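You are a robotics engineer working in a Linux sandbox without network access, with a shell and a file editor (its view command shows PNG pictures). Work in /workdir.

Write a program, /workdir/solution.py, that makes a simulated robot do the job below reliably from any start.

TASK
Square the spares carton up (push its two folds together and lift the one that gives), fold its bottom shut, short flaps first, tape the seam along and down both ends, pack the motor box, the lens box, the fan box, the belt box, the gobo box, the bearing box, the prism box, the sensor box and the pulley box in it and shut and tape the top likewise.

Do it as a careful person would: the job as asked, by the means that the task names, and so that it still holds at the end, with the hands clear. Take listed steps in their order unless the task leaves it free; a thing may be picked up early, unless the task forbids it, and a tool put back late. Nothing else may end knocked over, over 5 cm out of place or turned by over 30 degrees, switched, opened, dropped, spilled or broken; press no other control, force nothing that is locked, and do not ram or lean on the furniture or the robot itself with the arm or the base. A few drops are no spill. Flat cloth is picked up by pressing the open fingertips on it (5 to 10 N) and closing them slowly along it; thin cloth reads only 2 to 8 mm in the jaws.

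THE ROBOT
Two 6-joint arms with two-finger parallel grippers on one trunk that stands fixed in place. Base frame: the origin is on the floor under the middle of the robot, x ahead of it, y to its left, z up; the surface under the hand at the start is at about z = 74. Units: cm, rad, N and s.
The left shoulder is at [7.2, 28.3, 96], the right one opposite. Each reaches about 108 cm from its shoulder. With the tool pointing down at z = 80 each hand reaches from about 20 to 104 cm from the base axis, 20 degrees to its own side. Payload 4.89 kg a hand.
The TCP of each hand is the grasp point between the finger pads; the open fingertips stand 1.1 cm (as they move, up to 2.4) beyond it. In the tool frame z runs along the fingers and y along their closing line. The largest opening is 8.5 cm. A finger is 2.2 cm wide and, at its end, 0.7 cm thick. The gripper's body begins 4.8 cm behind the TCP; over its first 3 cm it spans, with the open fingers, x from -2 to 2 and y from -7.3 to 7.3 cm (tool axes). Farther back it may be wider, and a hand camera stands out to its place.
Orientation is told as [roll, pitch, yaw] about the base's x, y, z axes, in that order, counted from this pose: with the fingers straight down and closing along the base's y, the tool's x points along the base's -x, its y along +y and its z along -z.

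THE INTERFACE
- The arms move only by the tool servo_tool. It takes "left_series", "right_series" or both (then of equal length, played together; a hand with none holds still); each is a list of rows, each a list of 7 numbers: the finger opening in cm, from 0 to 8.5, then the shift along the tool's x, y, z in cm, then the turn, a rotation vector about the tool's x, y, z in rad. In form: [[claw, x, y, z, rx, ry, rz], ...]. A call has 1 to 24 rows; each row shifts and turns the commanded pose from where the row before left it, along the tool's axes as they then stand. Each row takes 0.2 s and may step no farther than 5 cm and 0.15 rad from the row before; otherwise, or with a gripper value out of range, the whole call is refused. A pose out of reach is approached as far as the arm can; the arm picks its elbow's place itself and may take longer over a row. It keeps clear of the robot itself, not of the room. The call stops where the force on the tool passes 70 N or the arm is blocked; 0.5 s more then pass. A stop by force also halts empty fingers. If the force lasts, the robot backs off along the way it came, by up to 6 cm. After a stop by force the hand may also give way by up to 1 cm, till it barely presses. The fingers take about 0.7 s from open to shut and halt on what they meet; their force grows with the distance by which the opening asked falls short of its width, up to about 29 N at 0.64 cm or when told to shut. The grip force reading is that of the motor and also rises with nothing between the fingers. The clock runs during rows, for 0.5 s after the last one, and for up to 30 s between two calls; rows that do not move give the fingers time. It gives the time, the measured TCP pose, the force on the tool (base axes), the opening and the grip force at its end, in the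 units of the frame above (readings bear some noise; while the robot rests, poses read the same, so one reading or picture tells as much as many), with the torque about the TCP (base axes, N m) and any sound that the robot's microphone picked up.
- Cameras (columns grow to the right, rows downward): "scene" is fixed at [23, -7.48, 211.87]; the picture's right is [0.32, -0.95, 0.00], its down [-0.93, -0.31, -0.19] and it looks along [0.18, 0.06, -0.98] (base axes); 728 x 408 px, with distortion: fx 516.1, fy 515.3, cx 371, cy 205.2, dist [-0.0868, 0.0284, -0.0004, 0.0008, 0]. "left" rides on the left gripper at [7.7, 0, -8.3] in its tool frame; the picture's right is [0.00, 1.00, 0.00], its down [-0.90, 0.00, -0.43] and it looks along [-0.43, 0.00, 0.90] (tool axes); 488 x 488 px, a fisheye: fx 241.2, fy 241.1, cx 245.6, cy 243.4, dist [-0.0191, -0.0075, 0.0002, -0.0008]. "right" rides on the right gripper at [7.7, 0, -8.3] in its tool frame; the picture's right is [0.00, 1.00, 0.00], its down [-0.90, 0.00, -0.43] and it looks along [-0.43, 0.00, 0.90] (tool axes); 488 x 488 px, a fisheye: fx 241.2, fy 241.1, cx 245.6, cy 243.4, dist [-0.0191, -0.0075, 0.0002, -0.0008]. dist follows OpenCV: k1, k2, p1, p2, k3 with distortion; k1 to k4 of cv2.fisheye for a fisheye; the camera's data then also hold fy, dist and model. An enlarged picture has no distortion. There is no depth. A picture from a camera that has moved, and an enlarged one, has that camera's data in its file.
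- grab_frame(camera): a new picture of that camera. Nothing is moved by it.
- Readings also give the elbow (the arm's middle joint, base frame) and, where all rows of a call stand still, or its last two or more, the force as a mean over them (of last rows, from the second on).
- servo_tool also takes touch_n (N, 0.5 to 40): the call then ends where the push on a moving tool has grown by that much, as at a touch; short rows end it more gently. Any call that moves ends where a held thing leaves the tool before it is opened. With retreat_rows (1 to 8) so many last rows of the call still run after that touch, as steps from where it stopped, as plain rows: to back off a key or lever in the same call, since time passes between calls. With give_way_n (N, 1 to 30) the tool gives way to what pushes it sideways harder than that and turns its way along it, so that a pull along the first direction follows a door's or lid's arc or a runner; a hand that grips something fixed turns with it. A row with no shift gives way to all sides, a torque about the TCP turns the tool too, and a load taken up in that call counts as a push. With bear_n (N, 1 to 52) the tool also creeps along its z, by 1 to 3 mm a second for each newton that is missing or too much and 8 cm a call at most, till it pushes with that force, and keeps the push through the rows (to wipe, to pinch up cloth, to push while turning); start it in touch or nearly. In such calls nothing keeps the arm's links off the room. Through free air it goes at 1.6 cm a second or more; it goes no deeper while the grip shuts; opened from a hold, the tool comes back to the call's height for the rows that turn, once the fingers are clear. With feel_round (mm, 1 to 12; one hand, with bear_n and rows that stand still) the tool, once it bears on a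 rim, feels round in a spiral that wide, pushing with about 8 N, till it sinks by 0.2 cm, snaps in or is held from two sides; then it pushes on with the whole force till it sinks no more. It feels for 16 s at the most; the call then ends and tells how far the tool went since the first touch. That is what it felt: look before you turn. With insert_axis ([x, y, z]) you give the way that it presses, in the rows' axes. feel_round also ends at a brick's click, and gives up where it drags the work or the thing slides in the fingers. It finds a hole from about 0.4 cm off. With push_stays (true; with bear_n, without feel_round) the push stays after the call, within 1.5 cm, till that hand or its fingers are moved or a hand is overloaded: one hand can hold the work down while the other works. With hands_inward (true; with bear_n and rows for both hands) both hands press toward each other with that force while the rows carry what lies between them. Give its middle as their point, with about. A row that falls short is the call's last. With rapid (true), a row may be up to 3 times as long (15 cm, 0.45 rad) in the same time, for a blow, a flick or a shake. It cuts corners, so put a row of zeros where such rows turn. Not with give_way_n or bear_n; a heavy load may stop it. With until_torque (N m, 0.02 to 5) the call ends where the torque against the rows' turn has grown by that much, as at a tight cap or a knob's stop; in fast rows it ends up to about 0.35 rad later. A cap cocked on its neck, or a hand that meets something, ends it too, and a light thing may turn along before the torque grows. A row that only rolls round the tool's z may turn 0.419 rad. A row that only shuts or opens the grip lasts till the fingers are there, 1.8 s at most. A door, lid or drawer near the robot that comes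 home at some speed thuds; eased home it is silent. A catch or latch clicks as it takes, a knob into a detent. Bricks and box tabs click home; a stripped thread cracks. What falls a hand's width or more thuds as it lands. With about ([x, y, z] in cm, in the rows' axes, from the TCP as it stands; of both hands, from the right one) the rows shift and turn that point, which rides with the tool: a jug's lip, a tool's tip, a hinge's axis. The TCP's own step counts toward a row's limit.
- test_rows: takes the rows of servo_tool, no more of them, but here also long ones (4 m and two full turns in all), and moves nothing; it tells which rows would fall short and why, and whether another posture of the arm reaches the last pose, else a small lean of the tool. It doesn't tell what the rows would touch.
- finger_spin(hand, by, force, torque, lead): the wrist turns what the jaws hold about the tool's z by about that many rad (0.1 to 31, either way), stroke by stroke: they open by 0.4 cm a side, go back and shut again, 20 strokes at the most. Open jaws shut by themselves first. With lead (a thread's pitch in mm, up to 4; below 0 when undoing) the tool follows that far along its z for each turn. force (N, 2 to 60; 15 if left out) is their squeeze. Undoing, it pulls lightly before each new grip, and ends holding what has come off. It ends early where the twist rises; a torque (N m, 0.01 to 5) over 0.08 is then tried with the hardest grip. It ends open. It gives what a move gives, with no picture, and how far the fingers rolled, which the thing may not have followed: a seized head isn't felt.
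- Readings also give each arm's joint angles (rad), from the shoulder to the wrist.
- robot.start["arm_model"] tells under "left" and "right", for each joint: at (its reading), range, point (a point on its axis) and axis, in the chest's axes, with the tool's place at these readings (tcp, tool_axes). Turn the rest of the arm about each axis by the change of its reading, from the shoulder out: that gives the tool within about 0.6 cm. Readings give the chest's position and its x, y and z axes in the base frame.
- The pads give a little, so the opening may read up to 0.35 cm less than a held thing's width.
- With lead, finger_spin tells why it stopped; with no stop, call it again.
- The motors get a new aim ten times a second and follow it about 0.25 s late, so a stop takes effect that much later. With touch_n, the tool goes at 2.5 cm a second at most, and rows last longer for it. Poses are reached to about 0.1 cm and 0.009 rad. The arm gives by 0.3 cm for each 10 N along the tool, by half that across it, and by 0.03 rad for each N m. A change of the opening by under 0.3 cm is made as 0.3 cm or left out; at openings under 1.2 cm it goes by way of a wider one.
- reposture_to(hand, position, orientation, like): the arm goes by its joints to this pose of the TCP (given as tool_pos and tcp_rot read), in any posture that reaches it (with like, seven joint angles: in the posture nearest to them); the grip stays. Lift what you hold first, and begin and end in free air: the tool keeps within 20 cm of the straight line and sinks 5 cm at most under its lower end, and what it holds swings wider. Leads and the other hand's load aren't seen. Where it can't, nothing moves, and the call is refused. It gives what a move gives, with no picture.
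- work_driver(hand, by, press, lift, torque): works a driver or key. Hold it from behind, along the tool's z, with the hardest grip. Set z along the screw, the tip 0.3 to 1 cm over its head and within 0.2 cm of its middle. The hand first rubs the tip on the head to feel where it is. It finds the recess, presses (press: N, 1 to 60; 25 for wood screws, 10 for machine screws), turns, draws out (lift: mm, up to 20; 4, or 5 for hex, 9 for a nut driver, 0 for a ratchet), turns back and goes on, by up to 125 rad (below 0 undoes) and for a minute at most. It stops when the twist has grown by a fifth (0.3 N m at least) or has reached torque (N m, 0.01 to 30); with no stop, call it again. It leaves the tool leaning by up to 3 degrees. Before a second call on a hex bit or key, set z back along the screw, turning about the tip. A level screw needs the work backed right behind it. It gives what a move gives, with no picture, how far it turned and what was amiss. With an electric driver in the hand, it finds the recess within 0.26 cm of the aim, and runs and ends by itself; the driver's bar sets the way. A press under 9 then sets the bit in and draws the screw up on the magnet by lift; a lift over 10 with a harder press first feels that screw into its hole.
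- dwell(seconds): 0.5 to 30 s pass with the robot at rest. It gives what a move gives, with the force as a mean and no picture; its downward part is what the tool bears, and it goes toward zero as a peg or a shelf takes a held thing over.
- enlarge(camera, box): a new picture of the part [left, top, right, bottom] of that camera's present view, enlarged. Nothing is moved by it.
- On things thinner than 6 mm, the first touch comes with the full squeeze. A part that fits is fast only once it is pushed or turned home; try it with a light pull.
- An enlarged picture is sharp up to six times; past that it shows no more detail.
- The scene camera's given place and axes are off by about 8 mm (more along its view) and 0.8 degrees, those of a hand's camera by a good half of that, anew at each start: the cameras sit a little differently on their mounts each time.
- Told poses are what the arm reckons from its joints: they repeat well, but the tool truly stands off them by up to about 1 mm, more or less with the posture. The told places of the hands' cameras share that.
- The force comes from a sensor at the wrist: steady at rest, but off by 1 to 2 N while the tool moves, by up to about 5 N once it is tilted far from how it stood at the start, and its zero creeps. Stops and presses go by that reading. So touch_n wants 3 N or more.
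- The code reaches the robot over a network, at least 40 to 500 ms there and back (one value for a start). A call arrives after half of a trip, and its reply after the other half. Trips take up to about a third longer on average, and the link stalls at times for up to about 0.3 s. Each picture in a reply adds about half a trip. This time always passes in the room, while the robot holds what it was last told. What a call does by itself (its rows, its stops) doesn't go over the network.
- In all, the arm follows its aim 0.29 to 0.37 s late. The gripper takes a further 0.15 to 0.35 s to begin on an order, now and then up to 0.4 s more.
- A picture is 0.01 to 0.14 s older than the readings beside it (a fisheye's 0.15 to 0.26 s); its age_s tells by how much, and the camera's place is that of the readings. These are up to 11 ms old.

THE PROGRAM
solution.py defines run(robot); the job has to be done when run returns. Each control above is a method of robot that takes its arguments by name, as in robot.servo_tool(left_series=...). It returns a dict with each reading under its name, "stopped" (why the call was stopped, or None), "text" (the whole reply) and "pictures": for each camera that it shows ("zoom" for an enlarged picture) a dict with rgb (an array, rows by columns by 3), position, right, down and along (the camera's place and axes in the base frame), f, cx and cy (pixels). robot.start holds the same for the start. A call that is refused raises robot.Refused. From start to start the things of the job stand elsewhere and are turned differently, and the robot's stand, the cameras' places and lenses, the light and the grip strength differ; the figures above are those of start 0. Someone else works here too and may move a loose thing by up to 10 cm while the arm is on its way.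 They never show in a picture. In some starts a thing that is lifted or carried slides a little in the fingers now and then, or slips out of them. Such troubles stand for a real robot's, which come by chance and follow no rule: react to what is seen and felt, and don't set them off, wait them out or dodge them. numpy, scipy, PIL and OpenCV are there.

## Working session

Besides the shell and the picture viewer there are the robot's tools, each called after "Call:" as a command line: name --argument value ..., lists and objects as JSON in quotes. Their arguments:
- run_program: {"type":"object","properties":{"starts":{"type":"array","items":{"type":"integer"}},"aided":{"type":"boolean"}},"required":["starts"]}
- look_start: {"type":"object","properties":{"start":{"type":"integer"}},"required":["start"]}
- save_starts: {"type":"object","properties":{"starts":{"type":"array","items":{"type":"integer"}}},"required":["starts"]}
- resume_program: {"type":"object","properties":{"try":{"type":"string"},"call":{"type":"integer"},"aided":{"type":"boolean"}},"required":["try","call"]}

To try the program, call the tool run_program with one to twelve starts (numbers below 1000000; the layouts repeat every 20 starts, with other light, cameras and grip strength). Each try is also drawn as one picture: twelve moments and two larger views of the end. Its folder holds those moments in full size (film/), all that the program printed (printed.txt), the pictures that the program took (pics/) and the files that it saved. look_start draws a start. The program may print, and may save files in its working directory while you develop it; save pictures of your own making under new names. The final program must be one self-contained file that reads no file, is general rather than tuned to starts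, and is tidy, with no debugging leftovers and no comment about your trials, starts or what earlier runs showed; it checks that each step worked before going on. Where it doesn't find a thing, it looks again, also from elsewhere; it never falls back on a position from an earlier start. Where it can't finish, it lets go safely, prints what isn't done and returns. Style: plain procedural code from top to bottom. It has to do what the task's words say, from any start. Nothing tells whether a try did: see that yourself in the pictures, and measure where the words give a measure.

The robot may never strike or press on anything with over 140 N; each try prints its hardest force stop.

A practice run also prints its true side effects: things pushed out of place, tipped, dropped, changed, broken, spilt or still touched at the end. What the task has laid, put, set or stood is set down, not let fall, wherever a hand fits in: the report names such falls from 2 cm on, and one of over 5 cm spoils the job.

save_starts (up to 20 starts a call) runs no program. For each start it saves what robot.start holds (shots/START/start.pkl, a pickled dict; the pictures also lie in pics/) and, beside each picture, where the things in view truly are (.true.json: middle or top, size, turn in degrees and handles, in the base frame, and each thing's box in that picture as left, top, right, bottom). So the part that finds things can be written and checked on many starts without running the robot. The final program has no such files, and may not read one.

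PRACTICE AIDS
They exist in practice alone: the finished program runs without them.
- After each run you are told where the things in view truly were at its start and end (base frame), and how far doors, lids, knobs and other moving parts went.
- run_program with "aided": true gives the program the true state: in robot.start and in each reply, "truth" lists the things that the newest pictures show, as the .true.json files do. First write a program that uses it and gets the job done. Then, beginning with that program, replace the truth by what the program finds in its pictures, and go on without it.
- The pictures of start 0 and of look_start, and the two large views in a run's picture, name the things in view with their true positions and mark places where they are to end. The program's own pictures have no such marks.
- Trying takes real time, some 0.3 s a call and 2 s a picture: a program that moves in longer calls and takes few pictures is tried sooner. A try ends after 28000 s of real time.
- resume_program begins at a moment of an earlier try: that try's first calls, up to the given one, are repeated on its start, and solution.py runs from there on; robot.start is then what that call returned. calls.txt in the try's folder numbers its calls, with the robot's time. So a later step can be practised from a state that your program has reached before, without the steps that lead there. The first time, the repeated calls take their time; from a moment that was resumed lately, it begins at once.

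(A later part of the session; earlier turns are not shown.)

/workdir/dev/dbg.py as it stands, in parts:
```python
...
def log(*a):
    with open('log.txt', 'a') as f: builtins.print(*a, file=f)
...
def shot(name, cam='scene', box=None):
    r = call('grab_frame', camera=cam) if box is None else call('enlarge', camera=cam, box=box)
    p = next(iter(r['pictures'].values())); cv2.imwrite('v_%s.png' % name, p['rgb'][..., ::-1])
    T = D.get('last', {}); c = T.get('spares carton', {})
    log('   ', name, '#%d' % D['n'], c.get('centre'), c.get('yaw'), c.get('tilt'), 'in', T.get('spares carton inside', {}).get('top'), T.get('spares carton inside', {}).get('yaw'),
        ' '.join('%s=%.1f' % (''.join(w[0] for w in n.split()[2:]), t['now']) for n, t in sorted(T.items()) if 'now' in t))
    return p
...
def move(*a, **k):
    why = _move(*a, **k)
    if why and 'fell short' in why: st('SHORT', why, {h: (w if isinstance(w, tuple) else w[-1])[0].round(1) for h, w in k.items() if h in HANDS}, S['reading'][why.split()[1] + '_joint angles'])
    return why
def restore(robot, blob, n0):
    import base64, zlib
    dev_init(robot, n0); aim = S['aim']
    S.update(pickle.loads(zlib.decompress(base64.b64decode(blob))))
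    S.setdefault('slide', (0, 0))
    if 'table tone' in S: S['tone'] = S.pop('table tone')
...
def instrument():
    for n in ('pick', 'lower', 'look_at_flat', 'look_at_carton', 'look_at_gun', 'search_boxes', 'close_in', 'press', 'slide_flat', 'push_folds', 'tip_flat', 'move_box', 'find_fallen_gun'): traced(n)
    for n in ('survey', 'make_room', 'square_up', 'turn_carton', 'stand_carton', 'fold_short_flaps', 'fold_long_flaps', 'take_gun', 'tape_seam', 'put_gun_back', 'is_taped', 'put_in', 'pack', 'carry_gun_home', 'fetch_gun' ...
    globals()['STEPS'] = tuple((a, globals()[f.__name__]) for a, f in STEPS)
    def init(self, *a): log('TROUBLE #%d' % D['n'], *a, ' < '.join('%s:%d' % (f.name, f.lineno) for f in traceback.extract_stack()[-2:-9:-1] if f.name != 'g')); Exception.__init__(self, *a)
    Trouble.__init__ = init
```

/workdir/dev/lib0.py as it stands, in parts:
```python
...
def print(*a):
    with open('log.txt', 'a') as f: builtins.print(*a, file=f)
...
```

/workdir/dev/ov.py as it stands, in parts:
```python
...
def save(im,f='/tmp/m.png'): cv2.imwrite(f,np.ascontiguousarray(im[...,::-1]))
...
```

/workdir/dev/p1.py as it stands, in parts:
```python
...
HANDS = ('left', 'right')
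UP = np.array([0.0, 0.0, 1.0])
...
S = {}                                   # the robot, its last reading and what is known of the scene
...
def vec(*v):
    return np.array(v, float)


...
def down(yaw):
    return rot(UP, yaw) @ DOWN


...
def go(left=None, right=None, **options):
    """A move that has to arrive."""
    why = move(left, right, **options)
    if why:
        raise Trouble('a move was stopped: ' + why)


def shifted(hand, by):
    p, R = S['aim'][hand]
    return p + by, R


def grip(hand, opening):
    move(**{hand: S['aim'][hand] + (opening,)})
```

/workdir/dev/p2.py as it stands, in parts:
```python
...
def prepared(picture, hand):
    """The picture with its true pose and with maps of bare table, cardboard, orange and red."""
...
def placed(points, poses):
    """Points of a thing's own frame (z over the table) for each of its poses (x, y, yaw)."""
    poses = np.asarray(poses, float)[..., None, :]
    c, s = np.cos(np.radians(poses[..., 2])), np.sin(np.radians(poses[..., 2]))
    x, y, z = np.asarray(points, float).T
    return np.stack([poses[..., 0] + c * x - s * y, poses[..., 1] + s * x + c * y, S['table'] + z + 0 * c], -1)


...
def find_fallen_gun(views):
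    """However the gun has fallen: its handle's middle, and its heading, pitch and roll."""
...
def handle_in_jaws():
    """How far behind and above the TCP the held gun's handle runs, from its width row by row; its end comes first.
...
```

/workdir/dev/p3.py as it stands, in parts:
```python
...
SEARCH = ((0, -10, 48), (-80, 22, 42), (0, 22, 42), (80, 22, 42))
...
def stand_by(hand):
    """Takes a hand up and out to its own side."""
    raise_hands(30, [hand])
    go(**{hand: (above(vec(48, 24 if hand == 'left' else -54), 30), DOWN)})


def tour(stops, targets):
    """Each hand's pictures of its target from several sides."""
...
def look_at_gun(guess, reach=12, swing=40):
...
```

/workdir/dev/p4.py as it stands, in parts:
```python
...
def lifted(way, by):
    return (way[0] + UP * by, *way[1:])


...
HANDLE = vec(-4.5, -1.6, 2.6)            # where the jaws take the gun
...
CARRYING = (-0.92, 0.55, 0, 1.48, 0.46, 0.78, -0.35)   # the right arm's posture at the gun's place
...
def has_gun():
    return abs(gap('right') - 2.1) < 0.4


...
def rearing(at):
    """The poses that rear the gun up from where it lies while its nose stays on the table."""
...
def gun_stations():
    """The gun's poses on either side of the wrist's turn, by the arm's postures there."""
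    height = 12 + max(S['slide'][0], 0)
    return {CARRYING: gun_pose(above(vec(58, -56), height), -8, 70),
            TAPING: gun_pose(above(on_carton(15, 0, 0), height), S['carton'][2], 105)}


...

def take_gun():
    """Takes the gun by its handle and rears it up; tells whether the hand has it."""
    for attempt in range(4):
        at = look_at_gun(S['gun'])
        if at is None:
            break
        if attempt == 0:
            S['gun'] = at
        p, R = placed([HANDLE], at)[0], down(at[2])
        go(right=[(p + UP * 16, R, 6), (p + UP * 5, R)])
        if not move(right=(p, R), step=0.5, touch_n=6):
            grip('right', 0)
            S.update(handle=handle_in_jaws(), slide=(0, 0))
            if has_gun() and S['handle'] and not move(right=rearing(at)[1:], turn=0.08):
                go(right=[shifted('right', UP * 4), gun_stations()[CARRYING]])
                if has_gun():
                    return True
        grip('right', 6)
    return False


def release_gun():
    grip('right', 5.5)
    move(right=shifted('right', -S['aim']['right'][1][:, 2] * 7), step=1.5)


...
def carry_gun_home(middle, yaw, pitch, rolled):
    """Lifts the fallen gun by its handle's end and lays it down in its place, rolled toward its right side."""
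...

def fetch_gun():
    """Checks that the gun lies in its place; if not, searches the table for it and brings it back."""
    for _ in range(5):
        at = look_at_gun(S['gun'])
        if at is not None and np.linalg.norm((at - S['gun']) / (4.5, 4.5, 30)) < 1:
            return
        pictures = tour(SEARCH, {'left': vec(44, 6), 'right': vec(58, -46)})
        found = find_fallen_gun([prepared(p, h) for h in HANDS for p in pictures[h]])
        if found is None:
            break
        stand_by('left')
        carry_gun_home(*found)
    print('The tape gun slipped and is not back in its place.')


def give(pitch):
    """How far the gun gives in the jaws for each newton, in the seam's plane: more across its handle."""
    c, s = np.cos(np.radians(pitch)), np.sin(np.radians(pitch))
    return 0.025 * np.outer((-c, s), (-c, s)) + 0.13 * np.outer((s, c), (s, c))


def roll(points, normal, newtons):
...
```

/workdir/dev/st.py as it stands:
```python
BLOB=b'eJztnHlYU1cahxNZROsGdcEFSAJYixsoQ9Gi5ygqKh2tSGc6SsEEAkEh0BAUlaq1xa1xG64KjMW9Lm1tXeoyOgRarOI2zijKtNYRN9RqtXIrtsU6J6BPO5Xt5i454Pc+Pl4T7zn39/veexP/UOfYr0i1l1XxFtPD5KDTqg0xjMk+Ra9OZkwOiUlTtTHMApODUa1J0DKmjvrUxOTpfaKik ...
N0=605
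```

```bash
cd /workdir/dev; python3 lg.py 097 150 | grep -v "^    rips\|^    flapF" | head -150; cat mont.py | head -30; ls ../runs/097_start200 ../runs/097_start200/film
```

```text
##### 097_start200 END #830
   #81 servo t133 L [35.4  8.7 81.2] [ 0.3  0.7 -1.1] 3.36 R [ 48. -54. 104.] [ 0.1 -0.4  0.1] 8.5 stopped in row 4 (left hand): the held thing left the 
     pick('bearing', 0) #108 -> None
     search_boxes() #127 -> {'motor': (array([61.92, 14.71, 34.97]), (4.6, 4.6, 3.6)), 'lens': (array([ 52.17,  30.79, -17.41]), (4.2, 4.2, 3.2)), 'fan':
   TROUBLE #638 the tape gun slid too far in the jaws land:1332 < tape_right_end:1347 < tape_seam:1394 < seal:1437 < shut_top:1557 < run:1580
        -> False 
    pick:16 slide_flat:1 push_folds:1 turn_carton:6 look_at_carton:14 look_at_gun:6 fold_long_flaps:3 tape_seam:3 put_in:9
##### 097_start201 END #755
    pick:17 slide_flat:1 push_folds:1 turn_carton:6 look_at_carton:12 look_at_gun:4 fold_long_flaps:2 tape_seam:2 put_in:9
##### 097_start202 END #764
   #89 SHORT t184 L [81.1 -5.3 97.4] [-0.4  0.4  0. ] 4.48 R [ 47.9 -53.9 104. ] [ 0.6 -0.4 -0.4] 8.5   the left hand fell short {'left': array([84.4, -7
     pick('gobo', -26) #485 -> None
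        -> False 
     search_boxes() #504 -> {'gobo': (array([ 66.33,  20.42, -15.39]), (3.8, 3.8, 2.0)), 'bearing': (array([55.25, 29.83, 34.41]), (3.4, 3.4, 2.8)), 'pri
    pick:16 slide_flat:1 push_folds:1 turn_carton:6 look_at_carton:12 look_at_gun:4 fold_long_flaps:2 tape_seam:2 put_in:10
##### 097_start203 END #746
   #115 SHORT t195 L [ 70.6 -18.8  97. ] [ 0.  -0.8  0.4] 5.28 R [ 48.  -54.  103.9] [-0.7 -0.6 -0.1] 8.53   the left hand fell short {'left': array([ 71
    pick:16 slide_flat:1 push_folds:1 turn_carton:6 look_at_carton:12 look_at_gun:4 fold_long_flaps:2 tape_seam:2 put_in:9
##### 097_start204 END #734
   #69 servo t130 L [62.6 20.8 81.2] [-0.3 -0.2  0.6] 0.48 R [ 48.  -53.9 103.9] [ 0.1 -0.3  0.1] 8.51 stopped in row 6 (left hand): the held thing left 
     search_boxes() #92 -> {'motor': (array([ 63.71,  13.17, -27.82]), (4.6, 4.6, 3.6)), 'lens': (array([ 59.92,  19.42, -33.95]), (4.2, 4.2, 3.2)), 'fan
    pick:14 slide_flat:1 push_folds:1 turn_carton:6 look_at_carton:12 look_at_gun:4 fold_long_flaps:2 tape_seam:2 put_in:9
##### 097_start205 END #757
    pick:16 slide_flat:2 push_folds:1 turn_carton:6 look_at_carton:12 look_at_gun:4 fold_long_flaps:2 tape_seam:2 put_in:9
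##### 097_start206 END #889
   #134 servo t231 L [68.9 22.9 81.3] [ 0.   0.  -0.1] 0.56 R [ 48.  -53.8 104. ] [0.2 0.  0.1] 8.52 stopped in row 11 (left hand): the held thing left t
     search_boxes() #157 -> {'motor': (array([ 68.79,  19.87, -27.82]), (4.6, 4.6, 3.6)), 'lens': (array([ 69.58,  13.21, -35.69]), (4.2, 4.2, 3.2)), 'fa
   #646 servo t1105 L [51.6 14.6 81.4] [ 0.  -0.3 -1.1] 0.0 R [ 45.2 -42.1 121.4] [ 2.1  2.1 -2.8] 6.04 stopped in row 4 (left hand): the held thing left
        -> False 
    pick:19 slide_flat:1 push_folds:1 turn_carton:6 look_at_carton:12 look_at_gun:6 fold_long_flaps:2 tape_seam:2 put_in:10
##### 097_start207 END #713
   #411 SHORT t701 L [33.5 31.4 79.9] [-0.6 -0.5  0.7] 7.12 R [ 45.2 -38.1 121.5] [ 2.3 -0.3  0.7] 5.92   the left hand fell short {'left': array([33.6, 
     pick('fan', 10) #414 -> None
        -> False 
    pick:14 slide_flat:1 push_folds:1 turn_carton:6 look_at_carton:12 look_at_gun:4 fold_long_flaps:2 tape_seam:2 put_in:10
##### 097_start208 END #795
   #89 SHORT t175 L [81.5 -5.2 96.7] [ 0.3  0.  -0.1] 5.93 R [ 48.  -54.  103.9] [-1.   0.4 -0.8] 8.51   the left hand fell short {'left': array([82.5, -
   #490 servo t971 L [42.8  5.  96.5] [ 0.5 -0.5  0.1] 0.0 R [ 45.2 -42.1 121.5] [-0.3  0.5 -0.9] 6.0 stopped in row 4 (left hand): the held thing left t
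        -> False 
     search_boxes() #514 -> {'bearing': (array([ 41.17,  10.62, -44.09]), (3.4, 3.4, 2.8)), 'prism': (array([63.33, 20.87, 34.73]), (4.0, 4.0, 3.0)), 'se
   #749 SHORT t1452 L [ 58.5   6.  111.8] [ 0.2 -0.9  0.3] 7.05 R [ 73.2 -45.9 111.5] [-1.2  0.6 -0.3] 5.53   the right hand fell short {'left': array([ 
    pick:15 slide_flat:1 push_folds:1 turn_carton:6 look_at_carton:12 look_at_gun:5 fold_long_flaps:2 tape_seam:2 put_in:10
##### 097_start209 END #773
     pick('fan', 10) #456 -> None
        -> False 
     search_boxes() #475 -> {'fan': (array([72.63, 30.58, 33.31]), (4.5, 4.5, 2.4)), 'belt': (array([ 39.  ,  21.96, -55.53]), (4.0, 5.2, 2.2)), 'gobo': 
    pick:17 slide_flat:1 push_folds:1 turn_carton:6 look_at_carton:12 look_at_gun:4 fold_long_flaps:2 tape_seam:2 put_in:10
##### 097_start210 END #778
   #467 servo t771 L [68.9 23.2 94.6] [-0.9  1.6 -0.6] 0.0 R [ 45.3 -42.1 121.4] [-3.1 -1.1  0.5] 6.01 stopped in row 4 (left hand): the held thing left 
        -> False 
   #554 servo t922 L [54.2 -2.9 96.8] [-0.4  0.9 -0.4] 0.0 R [ 45.2 -42.2 121.5] [-2.9 -1.4  0.3] 6.01 stopped in row 7 (left hand): the held thing left 
        -> False 
     search_boxes() #578 -> {'pulley': (array([56.21,  4.54, 23.99]), (3.2, 3.2, 2.6))}
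     move_box('pulley', 30, np.float64(-137.6645288200264)) #593 -> None
        -> False 
    pick:17 slide_flat:1 push_folds:1 turn_carton:6 look_at_carton:12 look_at_gun:4 fold_long_flaps:2 tape_seam:2 put_in:12
##### 097_start211 END #747
    pick:16 slide_flat:1 push_folds:1 turn_carton:6 look_at_carton:12 look_at_gun:4 fold_long_flaps:2 tape_seam:2 put_in:9
import sys,glob,os
if os.path.exists("/tmp/m.png"): os.remove("/tmp/m.png")
from PIL import Image, ImageDraw
# usage: mont.py rundir cols scale names...
d=sorted(glob.glob('/workdir/runs/'+sys.argv[1]+'*'))[-1]; cols=int(sys.argv[2]); sc=float(sys.argv[3])
fs=[]
for n in sys.argv[4:]:
    fs+=sorted(glob.glob(f'{d}/v_{n}.png')) or sorted(glob.glob(f'{d}/{n}.png'))
ims=[Image.open(f).convert('RGB') for f in fs]
ims=[i.resize((int(i.width*sc),int(i.height*sc)),Image.LANCZOS) for i in ims]
w=max(i.width for i in ims); h=max(i.height for i in ims)
W=Image.new('RGB',(w*cols,h*((len(ims)+cols-1)//cols)))
for k,(i,f) in enumerate(zip(ims,fs)):
    W.paste(i,((k%cols)*w,(k//cols)*h)); ImageDraw.Draw(W).text(((k%cols)*w+3,(k//cols)*h+3),f.split('/')[-1][:-4],fill=(255,255,0))
W.save('/tmp/m.png'); print(W.size,len(ims))
../runs/097_start200:
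calls.txt
film
film.png
log.txt
pics
printed.txt
q004.pkl
q005.pkl
q008.pkl
q009.pkl
q012.pkl
q013.pkl
q016.pkl
q017.pkl
q020.pkl
q021.pkl
q024.pkl
q025.pkl
q028.pkl
q029.pkl
q038.pkl
q051.pkl
q064.pkl
q077.pkl
q089.pkl
q102.pkl
q111.pkl
q114.pkl
q118.pkl
q121.pkl
q124.pkl
q127.pkl
q130.pkl
q144.pkl
q145.pkl
q156.pkl
q157.pkl
q175.pkl
q176.pkl
q190.pkl
q191.pkl
q203.pkl
q204.pkl
q223.pkl
q226.pkl
q230.pkl
q233.pkl
q238.pkl
q243.pkl
q247.pkl
q250.pkl
q270.pkl
q305.pkl
q330.pkl
q334.pkl
q338.pkl
q348.pkl
q351.pkl
q355.pkl
q356.pkl
q359.pkl
q360.pkl
q374.pkl
q375.pkl
q388.pkl
q389.pkl
q402.pkl
q403.pkl
q415.pkl
q416.pkl
q419.pkl
q422.pkl
q431.pkl
q441.pkl
q450.pkl
q460.pkl
q469.pkl
q479.pkl
q488.pkl
q498.pkl
q507.pkl
q517.pkl
q526.pkl
q536.pkl
q545.pkl
q555.pkl
q564.pkl
q574.pkl
q583.pkl
q594.pkl
q595.pkl
q614.pkl
q617.pkl
q621.pkl
q624.pkl
q629.pkl
q634.pkl
q638.pkl
q642.pkl
q646.pkl
q650.pkl
q660.pkl
q663.pkl
q667.pkl
q668.pkl
q671.pkl
q672.pkl
q687.pkl
q690.pkl
q694.pkl
q697.pkl
q702.pkl
q707.pkl
q711.pkl
q714.pkl
q736.pkl
q772.pkl
q799.pkl
q803.pkl
q807.pkl
q817.pkl
q820.pkl
q824.pkl
q825.pkl
q828.pkl
q829.pkl
solution.py
state_fetch_gun1.pkl
state_fetch_gun2.pkl
state_fetch_gun3.pkl
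state_fold_long_flaps1.pkl
state_fold_long_flaps2.pkl
state_fold_long_flaps3.pkl
state_fold_short_flaps1.pkl
state_fold_short_flaps2.pkl
state_is_taped1.pkl
state_is_taped2.pkl
state_is_taped3.pkl
state_make_room1.pkl
state_pack1.pkl
state_put_gun_back1.pkl
state_put_gun_back2.pkl
state_put_gun_back3.pkl
state_put_in1.pkl
state_put_in2.pkl
state_put_in3.pkl
state_put_in4.pkl
state_put_in5.pkl
state_put_in6.pkl
state_put_in7.pkl
state_put_in8.pkl
state_put_in9.pkl
state_square_up1.pkl
state_stand_carton1.pkl
state_stand_carton2.pkl
state_stand_carton3.pkl
state_stand_carton4.pkl
state_survey1.pkl
state_take_gun1.pkl
state_take_gun2.pkl
state_take_gun3.pkl
state_tape_seam1.pkl
state_tape_seam2.pkl
state_tape_seam3.pkl
state_turn_carton1.pkl
state_turn_carton2.pkl
state_turn_carton3.pkl
state_turn_carton4.pkl
state_turn_carton5.pkl
state_turn_carton6.pkl

../runs/097_start200/film:
00_0s.png
01_51s.png
02_89s.png
03_144s.png
04_200s.png
05_316s.png
06_443s.png
07_643s.png
08_751s.png
09_925s.png
10_1082s.png
11_1314s.png
```

```bash
cd /workdir/dev; grep -n "^==\|slide\|look_at_gun\|fallen\|carry" ../runs/097_start206/log.txt | cut -c1-150 | tail -42; echo; grep -n -B8 -A12 "#749 SHORT" ../runs/097_start208/log.txt | cut -c1-170
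```

```text
80:  find_fallen_gun() #401 -> (array([ 63.99, -68.85,  75.65]), np.float64(18.014258780494952), np.float64(-0.26566787377211554), np.float64(0.0))
81:== carry_gun_home1 at #416 t698 mine [ 50.36 -15.34 -55.75] true [44.1, -19.7, 86.4] -55.0 90 in [50.4, -15.2, 90.6] -55.0 bbf=90 bw=92 fbf=90 lbf=
82:  look_at_gun() #435 -> None
83:  find_fallen_gun() #452 -> (array([ 70.04, -39.85,  76.65]), np.float64(-68.54403958295055), np.float64(-21.377392732792266), np.float64(-90.0))
84:== carry_gun_home2 at #468 t794 mine [ 50.36 -15.34 -55.75] true [44.1, -19.7, 86.4] -55.0 90 in [50.4, -15.2, 90.6] -55.0 bbf=90 bw=92 fbf=90 lbf=
85:  look_at_gun() #475 -> [ 62.29 -64.92  13.05]
86:== fetch_gun1 at #475 t803 mine [ 50.36 -15.34 -55.75] true [44.1, -19.7, 86.4] -55.0 90 in [50.4, -15.2, 90.6] -55.0 bbf=90 bw=92 fbf=90 lbf=90 lw
88:== is_taped1 at #485 t813 mine [ 50.48 -15.41 -55.25] true [44.1, -19.7, 86.4] -55.0 90 in [50.4, -15.2, 90.6] -55.0 bbf=90 bw=92 fbf=90 lbf=90 lw=
91:== turn_carton3 at #494 t832 mine [ 50. -15. -87.] true [42.4, -15.3, 86.4] -86.0 90 in [50.0, -14.8, 90.6] -86.0 bbf=90 bw=92 fbf=90 lbf=90 lw=88 
95:== turn_carton4 at #509 t859 mine [ 50. -15. -87.] true [50.2, -14.8, 89.5] -86.0 180 in [54.4, -14.6, 81.9] -86.0 bbf=90 bw=92 fbf=90 lbf=90 lw=88
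99:== turn_carton5 at #523 t887 mine [ 50. -15. -87.] true [57.6, -14.4, 79.0] -87.0 90 in [49.9, -14.8, 74.8] -87.0 bbf=90 bw=92 fbf=90 lbf=90 lw=88 
103:== turn_carton6 at #536 t909 mine [ 50. -15. -55.] true [56.4, -10.5, 79.0] -55.0 90 in [50.0, -14.9, 74.8] -55.0 bbf=90 bw=92 fbf=90 lbf=90 lw=88
106:== stand_carton3 at #541 t913 mine [ 50.12 -15.02 -55.83] true [56.4, -10.5, 79.0] -55.0 90 in [50.0, -14.9, 74.8] -55.0 bbf=90 bw=92 fbf=90 lbf=9
109:== put_in1 at #563 t952 mine [ 50.12 -15.02 -55.83] true [56.4, -10.5, 79.0] -55.0 90 in [50.0, -14.9, 74.8] -55.0 bbf=90 bw=92 fbf=90 lbf=90 lw=8
113:== put_in2 at #582 t988 mine [ 50.12 -15.02 -55.83] true [56.4, -10.5, 79.0] -55.0 90 in [50.0, -14.9, 74.8] -55.0 bbf=90 bw=92 fbf=90 lbf=90 lw=8
117:== put_in3 at #601 t1027 mine [ 50.12 -15.02 -55.83] true [56.4, -10.5, 79.0] -55.0 90 in [50.0, -14.9, 74.8] -55.0 bbf=90 bw=92 fbf=90 lbf=90 lw=
121:== put_in4 at #620 t1062 mine [ 50.12 -15.02 -55.83] true [56.4, -10.5, 79.0] -55.0 90 in [50.0, -14.9, 74.8] -55.0 bbf=90 bw=92 fbf=90 lbf=90 lw=
125:== put_in5 at #639 t1094 mine [ 50.12 -15.02 -55.83] true [56.4, -10.5, 79.0] -55.0 90 in [50.0, -14.9, 74.8] -55.0 bbf=90 bw=92 fbf=90 lbf=90 lw=
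129:== put_in6 at #648 t1108 mine [ 50.12 -15.02 -55.83] true [56.4, -10.5, 79.0] -55.0 90 in [50.0, -14.9, 74.8] -55.0 bbf=90 bw=92 fbf=90 lbf=90 lw=
133:== put_in7 at #667 t1139 mine [ 50.12 -15.02 -55.83] true [56.4, -10.5, 79.0] -55.0 90 in [50.0, -14.9, 74.8] -55.0 bbf=90 bw=92 fbf=90 lbf=90 lw=
137:== put_in8 at #686 t1172 mine [ 50.12 -15.02 -55.83] true [56.4, -10.5, 79.0] -55.0 90 in [50.0, -14.9, 74.8] -55.0 bbf=90 bw=92 fbf=90 lbf=90 lw=
141:== put_in9 at #704 t1204 mine [ 50.12 -15.02 -55.83] true [56.4, -10.5, 79.0] -55.0 90 in [50.0, -14.9, 74.8] -55.0 bbf=90 bw=92 fbf=90 lbf=90 lw=
145:== put_in10 at #723 t1238 mine [ 50.12 -15.02 -55.83] true [56.4, -10.5, 79.0] -55.0 90 in [50.0, -14.9, 74.8] -55.0 bbf=90 bw=92 fbf=90 lbf=90 lw
147:== pack1 at #723 t1238 mine [ 50.12 -15.02 -55.83] true [56.4, -10.5, 79.0] -55.0 90 in [50.0, -14.9, 74.8] -55.0 bbf=90 bw=92 fbf=90 lbf=90 lw=88
149:== stand_carton4 at #728 t1242 mine [ 50.1  -14.99 -55.81] true [56.4, -10.5, 79.0] -55.0 90 in [50.0, -14.9, 74.8] -55.0 bbf=90 bw=92 fbf=90 lbf=
150:== fold_short_flaps2 at #732 t1253 mine [ 50.1  -14.99 -55.81] true [56.4, -10.5, 79.0] -55.0 90 in [50.0, -14.9, 74.8] -55.0 bbf=90 bw=92 fbf=90 
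154:== fold_long_flaps2 at #743 t1278 mine [ 50.1  -14.99 -55.81] true [56.4, -10.5, 79.0] -55.0 90 in [50.0, -14.9, 74.8] -55.0 bbf=90 btf=90 bw=92 f
157:  look_at_gun() #757 -> [ 62.34 -64.97  12.67]
158:== take_gun2 at #765 t1315 mine [ 50.18 -15.18 -55.69] true [56.4, -10.5, 79.0] -56.0 90 in [50.1, -14.9, 74.8] -56.0 bbf=90 btf=90 bw=92 fbf=90 f
160:   slide #767 0.09 1.8 true -0.05 0.9
161:   slide #771 0.08 0.6 true -0.03 1.3
162:   slide #774 0.08 1.0 true -0.01 0.6
164:   slide #795 0.14 0.5 true -0.03 1.3
171:   slide #832 0.11 0.7 true -0.04 1.4
175:   slide #858 0.14 0.5 true 0.06 0.7
176:   slide #862 0.16 0.4 true 0.03 0.5
177:   slide #866 0.21 0.9 true 0.02 0.7
178:== tape_seam2 at #866 t1436 mine [ 50.18 -15.18 -55.69] true [56.5, -10.6, 79.0] -56.0 90 in [50.2, -14.9, 74.8] -56.0 bbf=90 btf=90 bw=92 fbf=90 
179:== put_gun_back2 at #872 t1452 mine [ 50.18 -15.18 -55.69] true [56.5, -10.6, 79.0] -56.0 90 in [50.2, -14.9, 74.8] -56.0 bbf=90 btf=90 bw=92 fbf=
180:  look_at_gun() #879 -> [ 62.02 -65.05  13.11]
181:== fetch_gun2 at #879 t1462 mine [ 50.18 -15.18 -55.69] true [56.5, -10.6, 79.0] -56.0 90 in [50.2, -14.9, 74.8] -56.0 bbf=90 btf=90 bw=92 fbf=90 
183:== is_taped2 at #889 t1472 mine [ 50.33 -15.03 -55.78] true [56.5, -10.6, 79.0] -56.0 90 in [50.2, -14.9, 74.8] -56.0 bbf=90 btf=90 bw=92 fbf=90 f

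156-     roll #720 2.24 -11.3,-1.0@5:0.8/2.0 -11.3,-1.0@5:0.5/1.7 -11.3,-1.0@5:1.0/1.4 -11.3,-1.0@5:0.8/1.1 -11.3,-1.0@5:1.2/0.8 -11.3,-1.0@5:9.3/0.7r -11.3,-1.3@5:6.4/0.
157-#722 servo t1396 L [ 56.2 -18.2  92. ] [ 0.4 -0.4 -0.3] 7.05 R [35.3  6.7 95.9] [-0.6  1.1 -4.8] 2.2 stopped in row 4 (left hand): the held thing left the tool;  
158-   slide #725 0.86 8.2 true 0.61 7.3
159-   slide #729 0.89 7.9 true 0.68 7.0
160-   slide #733 0.91 9.0 true 0.60 7.0
161-== tape_seam2 at #733 t1415 mine [ 50.11 -15.11 -55.61] true [56.4, -10.6, 79.0] -56.0 90 in [50.1, -14.9, 74.8] -56.0 bbf=90 btf=90 bw=92 fbf=90 ftf=90 lbf=90 ltf=90
162-== put_gun_back2 at #739 t1435 mine [ 50.11 -15.11 -55.61] true [56.4, -10.6, 79.0] -56.0 90 in [50.1, -14.9, 74.8] -56.0 bbf=90 btf=90 bw=92 fbf=90 ftf=90 lbf=90 ltf
163-  look_at_gun() #746 -> [ 73.48 -52.5   15.49]
164:#749 SHORT t1452 L [ 58.5   6.  111.8] [ 0.2 -0.9  0.3] 7.05 R [ 73.2 -45.9 111.5] [-1.2  0.6 -0.3] 5.53   the right hand fell short {'left': array([ 58.5,   6. , 111
165-  find_fallen_gun() #763 -> (array([ 65.39, -56.34,  77.09]), np.float64(13.897985396241882), np.float64(3.10365433784871), np.float64(0.0))
166-== carry_gun_home1 at #778 t1525 mine [ 50.11 -15.11 -55.61] true [56.4, -10.6, 79.0] -56.0 90 in [50.1, -14.9, 74.8] -56.0 bbf=90 btf=90 bw=92 fbf=90 ftf=90 lbf=90 l
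167-  look_at_gun() #785 -> [ 64.2  -54.85  14.97]
168-== fetch_gun2 at #785 t1536 mine [ 50.11 -15.11 -55.61] true [56.4, -10.6, 79.0] -56.0 90 in [50.1, -14.9, 74.8] -56.0 bbf=90 btf=90 bw=92 fbf=90 ftf=90 lbf=90 ltf=90
169-  look_at_carton() #790 -> 0
170-== is_taped2 at #795 t1550 mine [ 50.32 -15.09 -55.65] true [56.4, -10.6, 79.0] -56.0 90 in [50.1, -14.9, 74.8] -56.0 bbf=90 btf=90 bw=92 fbf=90 ftf=90 lbf=90 ltf=90 
171-     -> True 
172-END #795
```

```bash
cd /workdir/dev; cat > ends.py <<'E'
import sys,glob
from PIL import Image, ImageDraw
ds=sorted(glob.glob('/workdir/runs/%s_start*'%sys.argv[1]))
ims=[]
for d in ds:
    f=sorted(glob.glob(d+'/film/*.png'))[-1]
    im=Image.open(f).convert('RGB'); ImageDraw.Draw(im).text((4,4),d.split('_')[-1],fill=(255,255,0)); ims.append(im)
print(ims[0].size)
w,h=ims[0].size; s=480/w; w,h=480,int(h*s); c=3
W=Image.new('RGB',(w*c,h*((len(ims)+c-1)//c)))
for k,i in enumerate(ims): W.paste(i.resize((w,h),Image.LANCZOS),((k%c)*w,(k//c)*h))
W.save('/tmp/m.png')
E
python3 ends.py 097; ls ../runs/097_start200/pics | tail -5; ls ../runs/097_start200/pics | wc -l
```

```text
(640, 400)
887_right.png
890_left.json
890_left.png
891_right.json
891_right.png
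246
```

View /tmp/m.png

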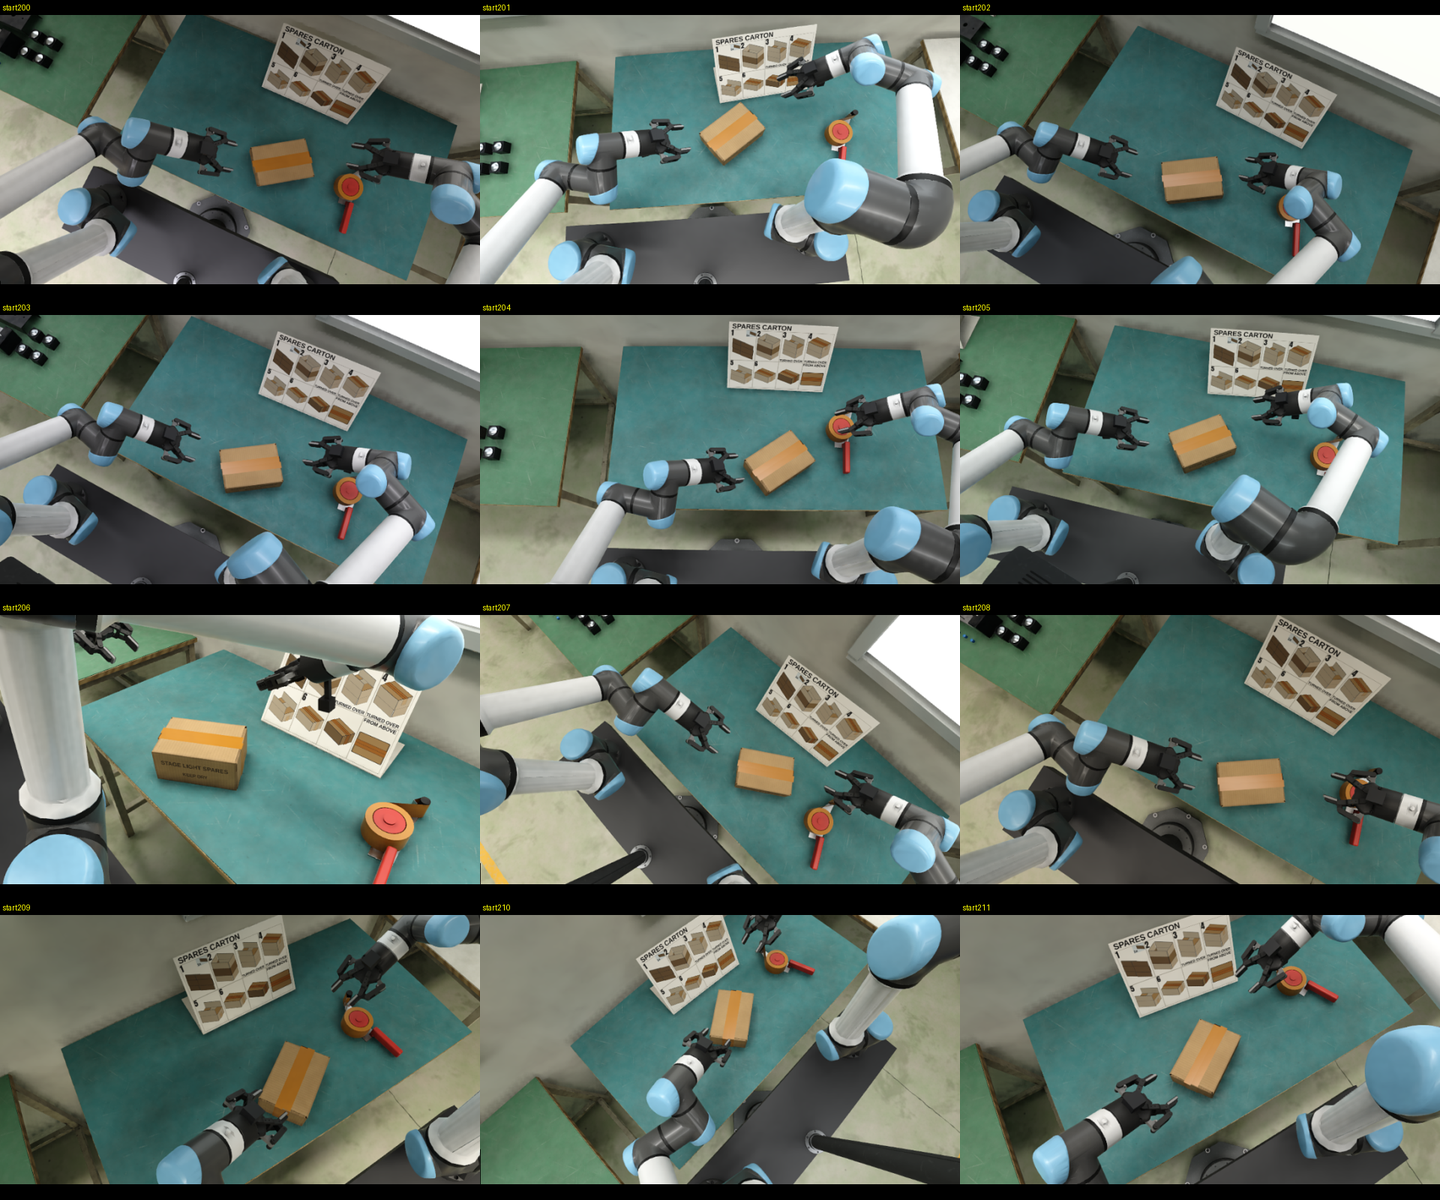

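```bash
cd /workdir/dev; sed -n 55,86p ../runs/097_start206/log.txt | cut -c1-200; echo; grep -n -B14 -A10 "TROUBLE" ../runs/097_start200/log.txt | cut -c1-170; sed -n '733,741p' ../runs/097_start208/calls.txt | cut -c1-250
```

```text
  look_at_carton() #256 -> 0
  look_at_gun() #263 -> [ 63.79 -66.06  16.95]
== take_gun1 at #271 t484 mine [ 50.83 -15.01 -55.75] true [44.6, -19.3, 86.4] -55.0 90 in [50.8, -14.8, 90.6] -55.0 bbf=90 bw=92 fbf=90 lbf=90 lw=88 rbf=90 rw=88
     -> True 
   slide #273 0.21 -0.8 true 0.18 0.3
   slide #277 0.25 -2.4 true 0.25 0.6
   slide #280 0.19 -1.8 true 0.27 0.6
     roll #298 2.24 11.3,-5.4@110:0.3/1.9 11.3,-5.4@110:0.7/1.6 11.3,-5.4@110:2.6/1.3 11.3,-5.4@110:3.3/1.0 11.3,-5.4@110:5.8/0.9 11.3,-5.4@110:5.9/1.0 11.3,-5.4@110:5.1/0.9 11.3,-4.7@110:4.7/0.9r 11.
   slide #302 0.22 -2.8 true 0.25 0.2
     roll #313 2.19 10.6,0.0@70:0.9/1.9 10.6,0.0@70:0.7/1.6 10.6,0.0@70:0.3/1.3 10.6,0.0@70:0.4/1.0 10.6,0.0@70:7.3/0.9 10.4,0.0@70:8.7/0.9 10.0,0.0@70:9.6/0.9 9.0,0.0@70:9.8/0.9 8.0,0.0@70:9.3/0.9r
#314 servo t528 L [46.8 -9.3 99.4] [ 0.5  0.2 -0.4] 6.92 R [ 53.5 -18.6 111.3] [ 3.2  0.2 -5.2] 2.19 stopped in row 3 (left hand): the held thing left the tool;  
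     roll #323 2.19 6.5,0.0@66:9.5/1.0r 4.5,0.0@66:9.9/1.0r 2.0,0.0@66:7.5/0.9r -0.5,0.0@66:9.0/0.9r -3.0,0.0@66:9.0/0.9r -5.5,0.0@66:7.7/0.9r -8.0,0.0@66:9.1/0.9r -9.5,0.0@66:9.5/0.9r
     roll #325 2.19 -10.0,0.0@50:6.2/1.0 -10.0,0.0@30:5.2/1.0
  press('left', 28) #331 -> -0.06364569575060354
     roll #333 2.19 -11.0,0.0@30:3.2/0.9 -11.8,0.0@30:0.0/0.6
   slide #337 0.15 -3.2 true 0.17 -0.6
#358 servo t585 L [ 53.8 -20.4  92.9] [-2.2  2.  25.9] 7.28 R [ 38.    3.  103.6] [ 1.1  4.2 -7.4] 2.24  snap
     roll #358 2.24 -11.3,-1.0@5:0.3/2.0 -11.3,-1.0@5:0.8/1.7 -11.3,-1.0@5:0.4/1.4 -11.3,-1.0@5:0.1/1.1 -11.3,-1.0@5:4.7/0.9r -11.3,-1.3@5:4.9/0.9 -11.3,-1.6@5:5.2/0.9 -11.3,-2.0@5:2.9/0.9 -11.3,-2.3@
#360 servo t588 L [ 55.8 -18.9  99.2] [ 0.   0.1 -0.1] 6.92 R [ 35.9   6.1 102.8] [ 2.6  0.9 -6.7] 2.19 stopped in row 3 (left hand): the held thing left the tool;  
   slide #363 0.21 -4.1 true 0.18 -1.8
   slide #367 0.27 -4.9 true 0.18 -2.8
   slide #371 0.33 -2.9 true 0.18 -2.4
== tape_seam1 at #371 t605 mine [ 50.36 -15.34 -55.75] true [44.1, -19.7, 86.4] -55.0 90 in [50.4, -15.2, 90.6] -55.0 bbf=90 bw=92 fbf=90 lbf=90 lw=88 rbf=90 rw=88
== put_gun_back1 at #377 t621 mine [ 50.36 -15.34 -55.75] true [44.1, -19.7, 86.4] -55.0 90 in [50.4, -15.2, 90.6] -55.0 bbf=90 bw=92 fbf=90 lbf=90 lw=88 rbf=90 rw=88
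  look_at_gun() #384 -> [ 72.12 -63.79  17.3 ]
  find_fallen_gun() #401 -> (array([ 63.99, -68.85,  75.65]), np.float64(18.014258780494952), np.float64(-0.26566787377211554), np.float64(0.0))
== carry_gun_home1 at #416 t698 mine [ 50.36 -15.34 -55.75] true [44.1, -19.7, 86.4] -55.0 90 in [50.4, -15.2, 90.6] -55.0 bbf=90 bw=92 fbf=90 lbf=90 lw=88 rbf=90 rw=88
  look_at_gun() #435 -> None
  find_fallen_gun() #452 -> (array([ 70.04, -39.85,  76.65]), np.float64(-68.54403958295055), np.float64(-21.377392732792266), np.float64(-90.0))
== carry_gun_home2 at #468 t794 mine [ 50.36 -15.34 -55.75] true [44.1, -19.7, 86.4] -55.0 90 in [50.4, -15.2, 90.6] -55.0 bbf=90 bw=92 fbf=90 lbf=90 lw=88 rbf=90 rw=88
  look_at_gun() #475 -> [ 62.29 -64.92  13.05]
== fetch_gun1 at #475 t803 mine [ 50.36 -15.34 -55.75] true [44.1, -19.7, 86.4] -55.0 90 in [50.4, -15.2, 90.6] -55.0 bbf=90 bw=92 fbf=90 lbf=90 lw=88 rbf=90 rw=88

131-  look_at_carton() #595 -> 0
132-== stand_carton4 at #595 t977 mine [ 50.11 -14.98 -54.81] true [56.2, -10.4, 79.0] -55.0 90 in [49.8, -14.8, 74.8] -55.0 bbf=90 bw=92 fbf=90 lbf=90 lw=88 rbf=90 rw=88
133-== fold_short_flaps2 at #599 t988 mine [ 50.11 -14.98 -54.81] true [56.2, -10.4, 79.0] -56.0 90 in [49.8, -14.8, 74.8] -56.0 bbf=90 bw=92 fbf=90 lbf=90 ltf=91 lw=88 r
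134-     -> True 
135-  press('right', 22) #603 -> -0.3130800289801182
136-  press('left', 26) #609 -> -0.2701764300786557
137-== fold_long_flaps2 at #610 t1016 mine [ 50.11 -14.98 -54.81] true [56.2, -10.4, 79.0] -56.0 90 in [49.9, -14.8, 74.8] -56.0 bbf=90 btf=90 bw=92 fbf=90 ftf=86 lbf=90 
138-     -> True 
139-  look_at_carton() #617 -> 0
140-  look_at_gun() #624 -> [ 51.52 -46.74   5.62]
141-== take_gun2 at #632 t1048 mine [ 50.06 -15.18 -55.4 ] true [56.2, -10.4, 79.0] -56.0 90 in [49.9, -14.8, 74.8] -56.0 bbf=90 btf=90 bw=92 fbf=90 ftf=87 lbf=90 ltf=90 
142-     -> True 
143-   slide #634 11.00 0.0 true 
144-   slide #638 11.00 0.0 true 
145:TROUBLE #638 the tape gun slid too far in the jaws land:1332 < tape_right_end:1347 < tape_seam:1394 < seal:1437 < shut_top:1557 < run:1580
146-#639 servo t1056 L [49.5 -6.9 92.3] [1.4 0.  0. ] 7.03 R [ 63.3 -34.2 114.2] [-0.1 -2.4 -0.8] 2.17 stopped in row 4 (left hand): the held thing left the tool;  
147-   slide #642 11.00 0.0 true 9.03 2.2
148-   slide #646 11.00 0.0 true 9.06 2.3
149-   slide #650 11.00 0.0 true 8.98 2.6
150-== tape_seam2 at #650 t1068 mine [ 50.06 -15.18 -55.4 ] true [56.2, -10.4, 79.0] -56.0 90 in [49.9, -14.8, 74.8] -56.0 bbf=90 btf=53 bw=92 fbf=90 ftf=51 lbf=90 ltf=89
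151-== put_gun_back2 at #656 t1084 mine [ 50.06 -15.18 -55.4 ] true [56.2, -10.4, 79.0] -56.0 90 in [49.9, -14.8, 74.8] -56.0 bbf=90 btf=53 bw=92 fbf=90 ftf=51 lbf=90 ltf
152-  look_at_gun() #663 -> [ 49.82 -46.83   6.41]
153-== fetch_gun2 at #663 t1093 mine [ 50.06 -15.18 -55.4 ] true [56.2, -10.4, 79.0] -56.0 90 in [49.9, -14.8, 74.8] -56.0 bbf=90 btf=53 bw=92 fbf=90 ftf=51 lbf=90 ltf=89
154-  look_at_carton() #668 -> 0
155-== is_taped2 at #673 t1102 mine [ 50.17 -14.96 -55.07] true [56.2, -10.4, 79.0] -56.0 90 in [49.9, -14.8, 74.8] -56.0 bbf=90 btf=53 bw=92 fbf=90 ftf=51 lbf=90 ltf=89 
733 1415.4 s grab_frame
734 1417.8 s servo_tool
735 1423.6 s servo_tool
736 1427.8 s servo_tool
737 1430.9 s servo_tool
738 1432.7 s servo_tool
739 1434.8 s servo_tool
740 1436.8 s servo_tool
741 1439.7 s servo_tool
```

```bash
cd /workdir/dev; python3 - <<'E'
s=open('p4.py').read()
old=s[s.index("def take_gun():"):s.index("def release_gun():")]
new='''def on_handle(at):
    return placed([HANDLE], at)[0], down(at[2])


def grip_gun(at):
    """Shuts the jaws on the handle of the gun as it lies; tells whether they have it."""
    go(right=[lifted(on_handle(at), 16) + (6,), lifted(on_handle(at), 5)])
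    if not move(right=on_handle(at), step=0.5, touch_n=6):
        grip('right', 0)
    return has_gun()


def take_gun():
    """Takes the gun by its handle and rears it up; tells whether the hand has it."""
    for attempt in range(4):
        at = look_at_gun(S['gun'])
        if at is None:
            break
        if attempt == 0:
            S['gun'] = at
        if grip_gun(at):
            S.update(handle=handle_in_jaws(), slide=(0, 0))
            if S['handle'] and not move(right=rearing(at)[1:], turn=0.08):
                go(right=[shifted('right', UP * 4), gun_stations()[CARRYING]])
                if has_gun():
                    return True
        grip('right', 6)
    return False


'''
s=s.replace(old,new)
old=s[s.index("def fetch_gun():"):s.index("def give(pitch):")]
new='''def fetch_gun():
    """Checks that the gun lies in its place; if not, slides it there, or searches the table for it and brings it back."""
    for _ in range(7):
        at = look_at_gun(S['gun'])
        if at is None:
            pictures = tour(SEARCH, {'left': vec(44, 6), 'right': vec(58, -46)})
            found = find_fallen_gun([prepared(p, h) for h in HANDS for p in pictures[h]])
            if found is None:
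                break
            stand_by('left')
            carry_gun_home(*found)
        elif np.linalg.norm((at - S['gun']) / (2.2, 2.2, 14)) < 1:
            return
        else:
            if grip_gun(at):
                move(right=lifted(on_handle(S['gun']), 0.2), step=1.0, turn=0.08)
            release_gun()
    print('The tape gun slipped and is not back in its place.')


'''
s=s.replace(old,new)
open('p4.py','w').write(s)
E
python3 rs.py 097_start208 put_gun_back2
cat > t2.py <<'E'
def run(robot):
    restore(robot,BLOB,N0); instrument()
    try:
        fetch_gun(); log('gun', S['gun']); shot('end','right')
    except Exception: log(traceback.format_exc())
E
./mk.sh p1.py p2.py p3.py p4.py p5.py dbg.py st.py t2.py; grep -n "def shot" -A8 dbg.py
```

```text
/workdir/runs/097_start208 739
29:def shot(name, cam='scene', box=None):
30-    r = call('grab_frame', camera=cam) if box is None else call('enlarge', camera=cam, box=box)
31-    p = next(iter(r['pictures'].values())); cv2.imwrite('v_%s.png' % name, p['rgb'][..., ::-1])
32-    T = D.get('last', {}); c = T.get('spares carton', {})
33-    log('   ', name, '#%d' % D['n'], c.get('centre'), c.get('yaw'), c.get('tilt'), 'in', T.get('spares carton inside', {}).get('top'), T.get('spares carton inside', {}).get('yaw'),
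34-        ' '.join('%s=%.1f' % (''.join(w[0] for w in n.split()[2:]), t['now']) for n, t in sorted(T.items()) if 'now' in t))
35-    return p
36-def dev_init(robot, n0=0):
37-    S.update(robot=robot, heard='', moved=False, table=74.0, reading=robot.start, mount={}, packed=[], missed=[]); S['tone'] = {}
```

Call:
resume_program --try "097_start208" --call 739 --aided true

```text
start 208: the program ran to its end; ended at 1473 s after 21 calls; force stops 0; side effects: none; picture: runs/098_start208/film.png
truly, at the start (base frame, cm): spares carton middle [56.0, -12.6, 74.2], turned -56.0 degrees; motor box middle [53.6, 5.3, 75.8], turned 22.0 degrees; spares carton inside top [52.5, -14.9, 81.8], turned -56.0 degrees; lens box middle [57.5, 33.3, 75.6], turned 26.0 degrees; fan box middle [54.9, 18.3, 75.2], turned 149.0 degrees; belt box middle [72.6, 11.2, 75.1], turned -65.0 degrees; gobo box middle [78.3, 0.4, 75.0], turned 72.0 degrees; bearing box middle [46.5, 9.0, 75.4], turned 140.0 degrees; prism box middle [62.6, 6.3, 75.5], turned -172.0 degrees; sensor box middle [73.2, 24.6, 75.0], turned -26.0 degrees; pulley box middle [47.0, 16.2, 75.3], turned 175.0 degrees; spares carton back wall middle [64.4, -25.0, 75.1], turned to 178.0 degrees (shut 90.0, open 0.0); spares carton left wall middle [54.0, -9.7, 74.8], turned to 2.0 degrees (shut 90.0, open 0.0); spares carton front bottom flap middle [48.8, -17.4, 74.2], turned to 0.0 degrees (shut 90.0, open 0.0); spares carton back bottom flap middle [57.2, -29.8, 75.1], turned to 0.0 degrees (shut 90.0, open 0.0); spares carton left bottom flap middle [47.2, -14.3, 74.8], turned to 0.0 degrees (shut 90.0, open 0.0)
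truly, at the end (base frame, cm): spares carton middle [56.4, -10.6, 79.0], turned -56.0 degrees; motor box middle [47.4, -10.7, 76.5], turned 35.0 degrees; spares carton inside top [50.1, -14.9, 74.8], turned -56.0 degrees; lens box middle [50.4, -15.3, 75.9], turned 35.0 degrees; fan box middle [53.5, -19.8, 75.9], turned 124.0 degrees; belt box middle [53.4, -19.7, 78.2], turned -55.0 degrees; gobo box middle [47.4, -10.5, 79.3], turned 34.0 degrees; bearing box middle [50.6, -15.3, 78.9], turned -146.0 degrees; prism box middle [53.6, -20.0, 80.8], turned 125.0 degrees; sensor box middle [47.4, -10.6, 81.3], turned -55.0 degrees; pulley box middle [50.5, -15.3, 81.6], turned -146.0 degrees; spares carton front top flap middle [53.3, -12.7, 83.8], turned to 90.3 degrees (shut 90.0, open 0.0); spares carton left top flap middle [46.1, -8.9, 83.4], turned to 90.0 degrees (shut 90.0, open 0.0); red tape gun middle [65.2, -54.5, 76.9], turned 14.0 degrees; spares carton left wall middle [43.9, -5.8, 79.0], turned to 88.3 degrees (shut 90.0, open 0.0); spares carton right top flap middle [54.2, -21.2, 83.4], turned to 90.0 degrees (shut 90.0, open 0.0)
truly, parts that move: spares carton back wall turns from 90 (shut) to 0 (open) degrees: 178 at the start, 69.7 to 178 on the way, 91.7 at the end; spares carton left wall turns from 90 (shut) to 0 (open) degrees: 2 at the start, 2 to 110.3 on the way, 88.3 at the end; spares carton front bottom flap turns from 90 (shut) to 0 (open) degrees: 0 at the start, 0 to 90.5 on the way, 90 at the end; spares carton back bottom flap turns from 90 (shut) to 0 (open) degrees: 0 at the start, 0 to 90.3 on the way, 90 at the end; spares carton left bottom flap turns from 90 (shut) to 0 (open) degrees: 0 at the start, 0 to 93.1 on the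 way, 89.7 at the end; spares carton left top flap turns from 90 (shut) to 0 (open) degrees: 0 at the start, 0 to 91.4 on the way, 90 at the end; spares carton back top flap turns from 90 (shut) to 0 (open) degrees: 0 at the start, 0 to 90.4 on the way, 90.3 at the end; spares carton front top flap turns from 90 (shut) to 0 (open) degrees: 0 at the start, -0.2 to 90.3 on the way, 90.3 at the end
```

```bash
cd /workdir/dev; cut -c1-200 ../runs/098*/log.txt; python3 rs.py 097_start206 put_gun_back1; ./mk.sh p1.py p2.py p3.py p4.py p5.py dbg.py st.py t2.py
```

```text
  look_at_gun() #746 -> [ 73.53 -52.46  15.49]
  look_at_gun() #759 -> [ 65.34 -54.48  14.67]
== fetch_gun1 at #759 t1472 mine [ 50.11 -15.11 -55.61] true [56.4, -10.6, 79.0] -56.0 90 in [50.1, -14.9, 74.8] -56.0 btf=90 fbf=90 ftf=90 ltf=90 lw=88 rtf=90
gun [ 65.31 -54.6   14.54]
    end #760 [56.4, -10.6, 79.0] -56.0 90 in [50.1, -14.9, 74.8] -56.0 ftf=90.3 ltf=90.0 lw=88.3 rtf=90.0
/workdir/runs/097_start206 377
```

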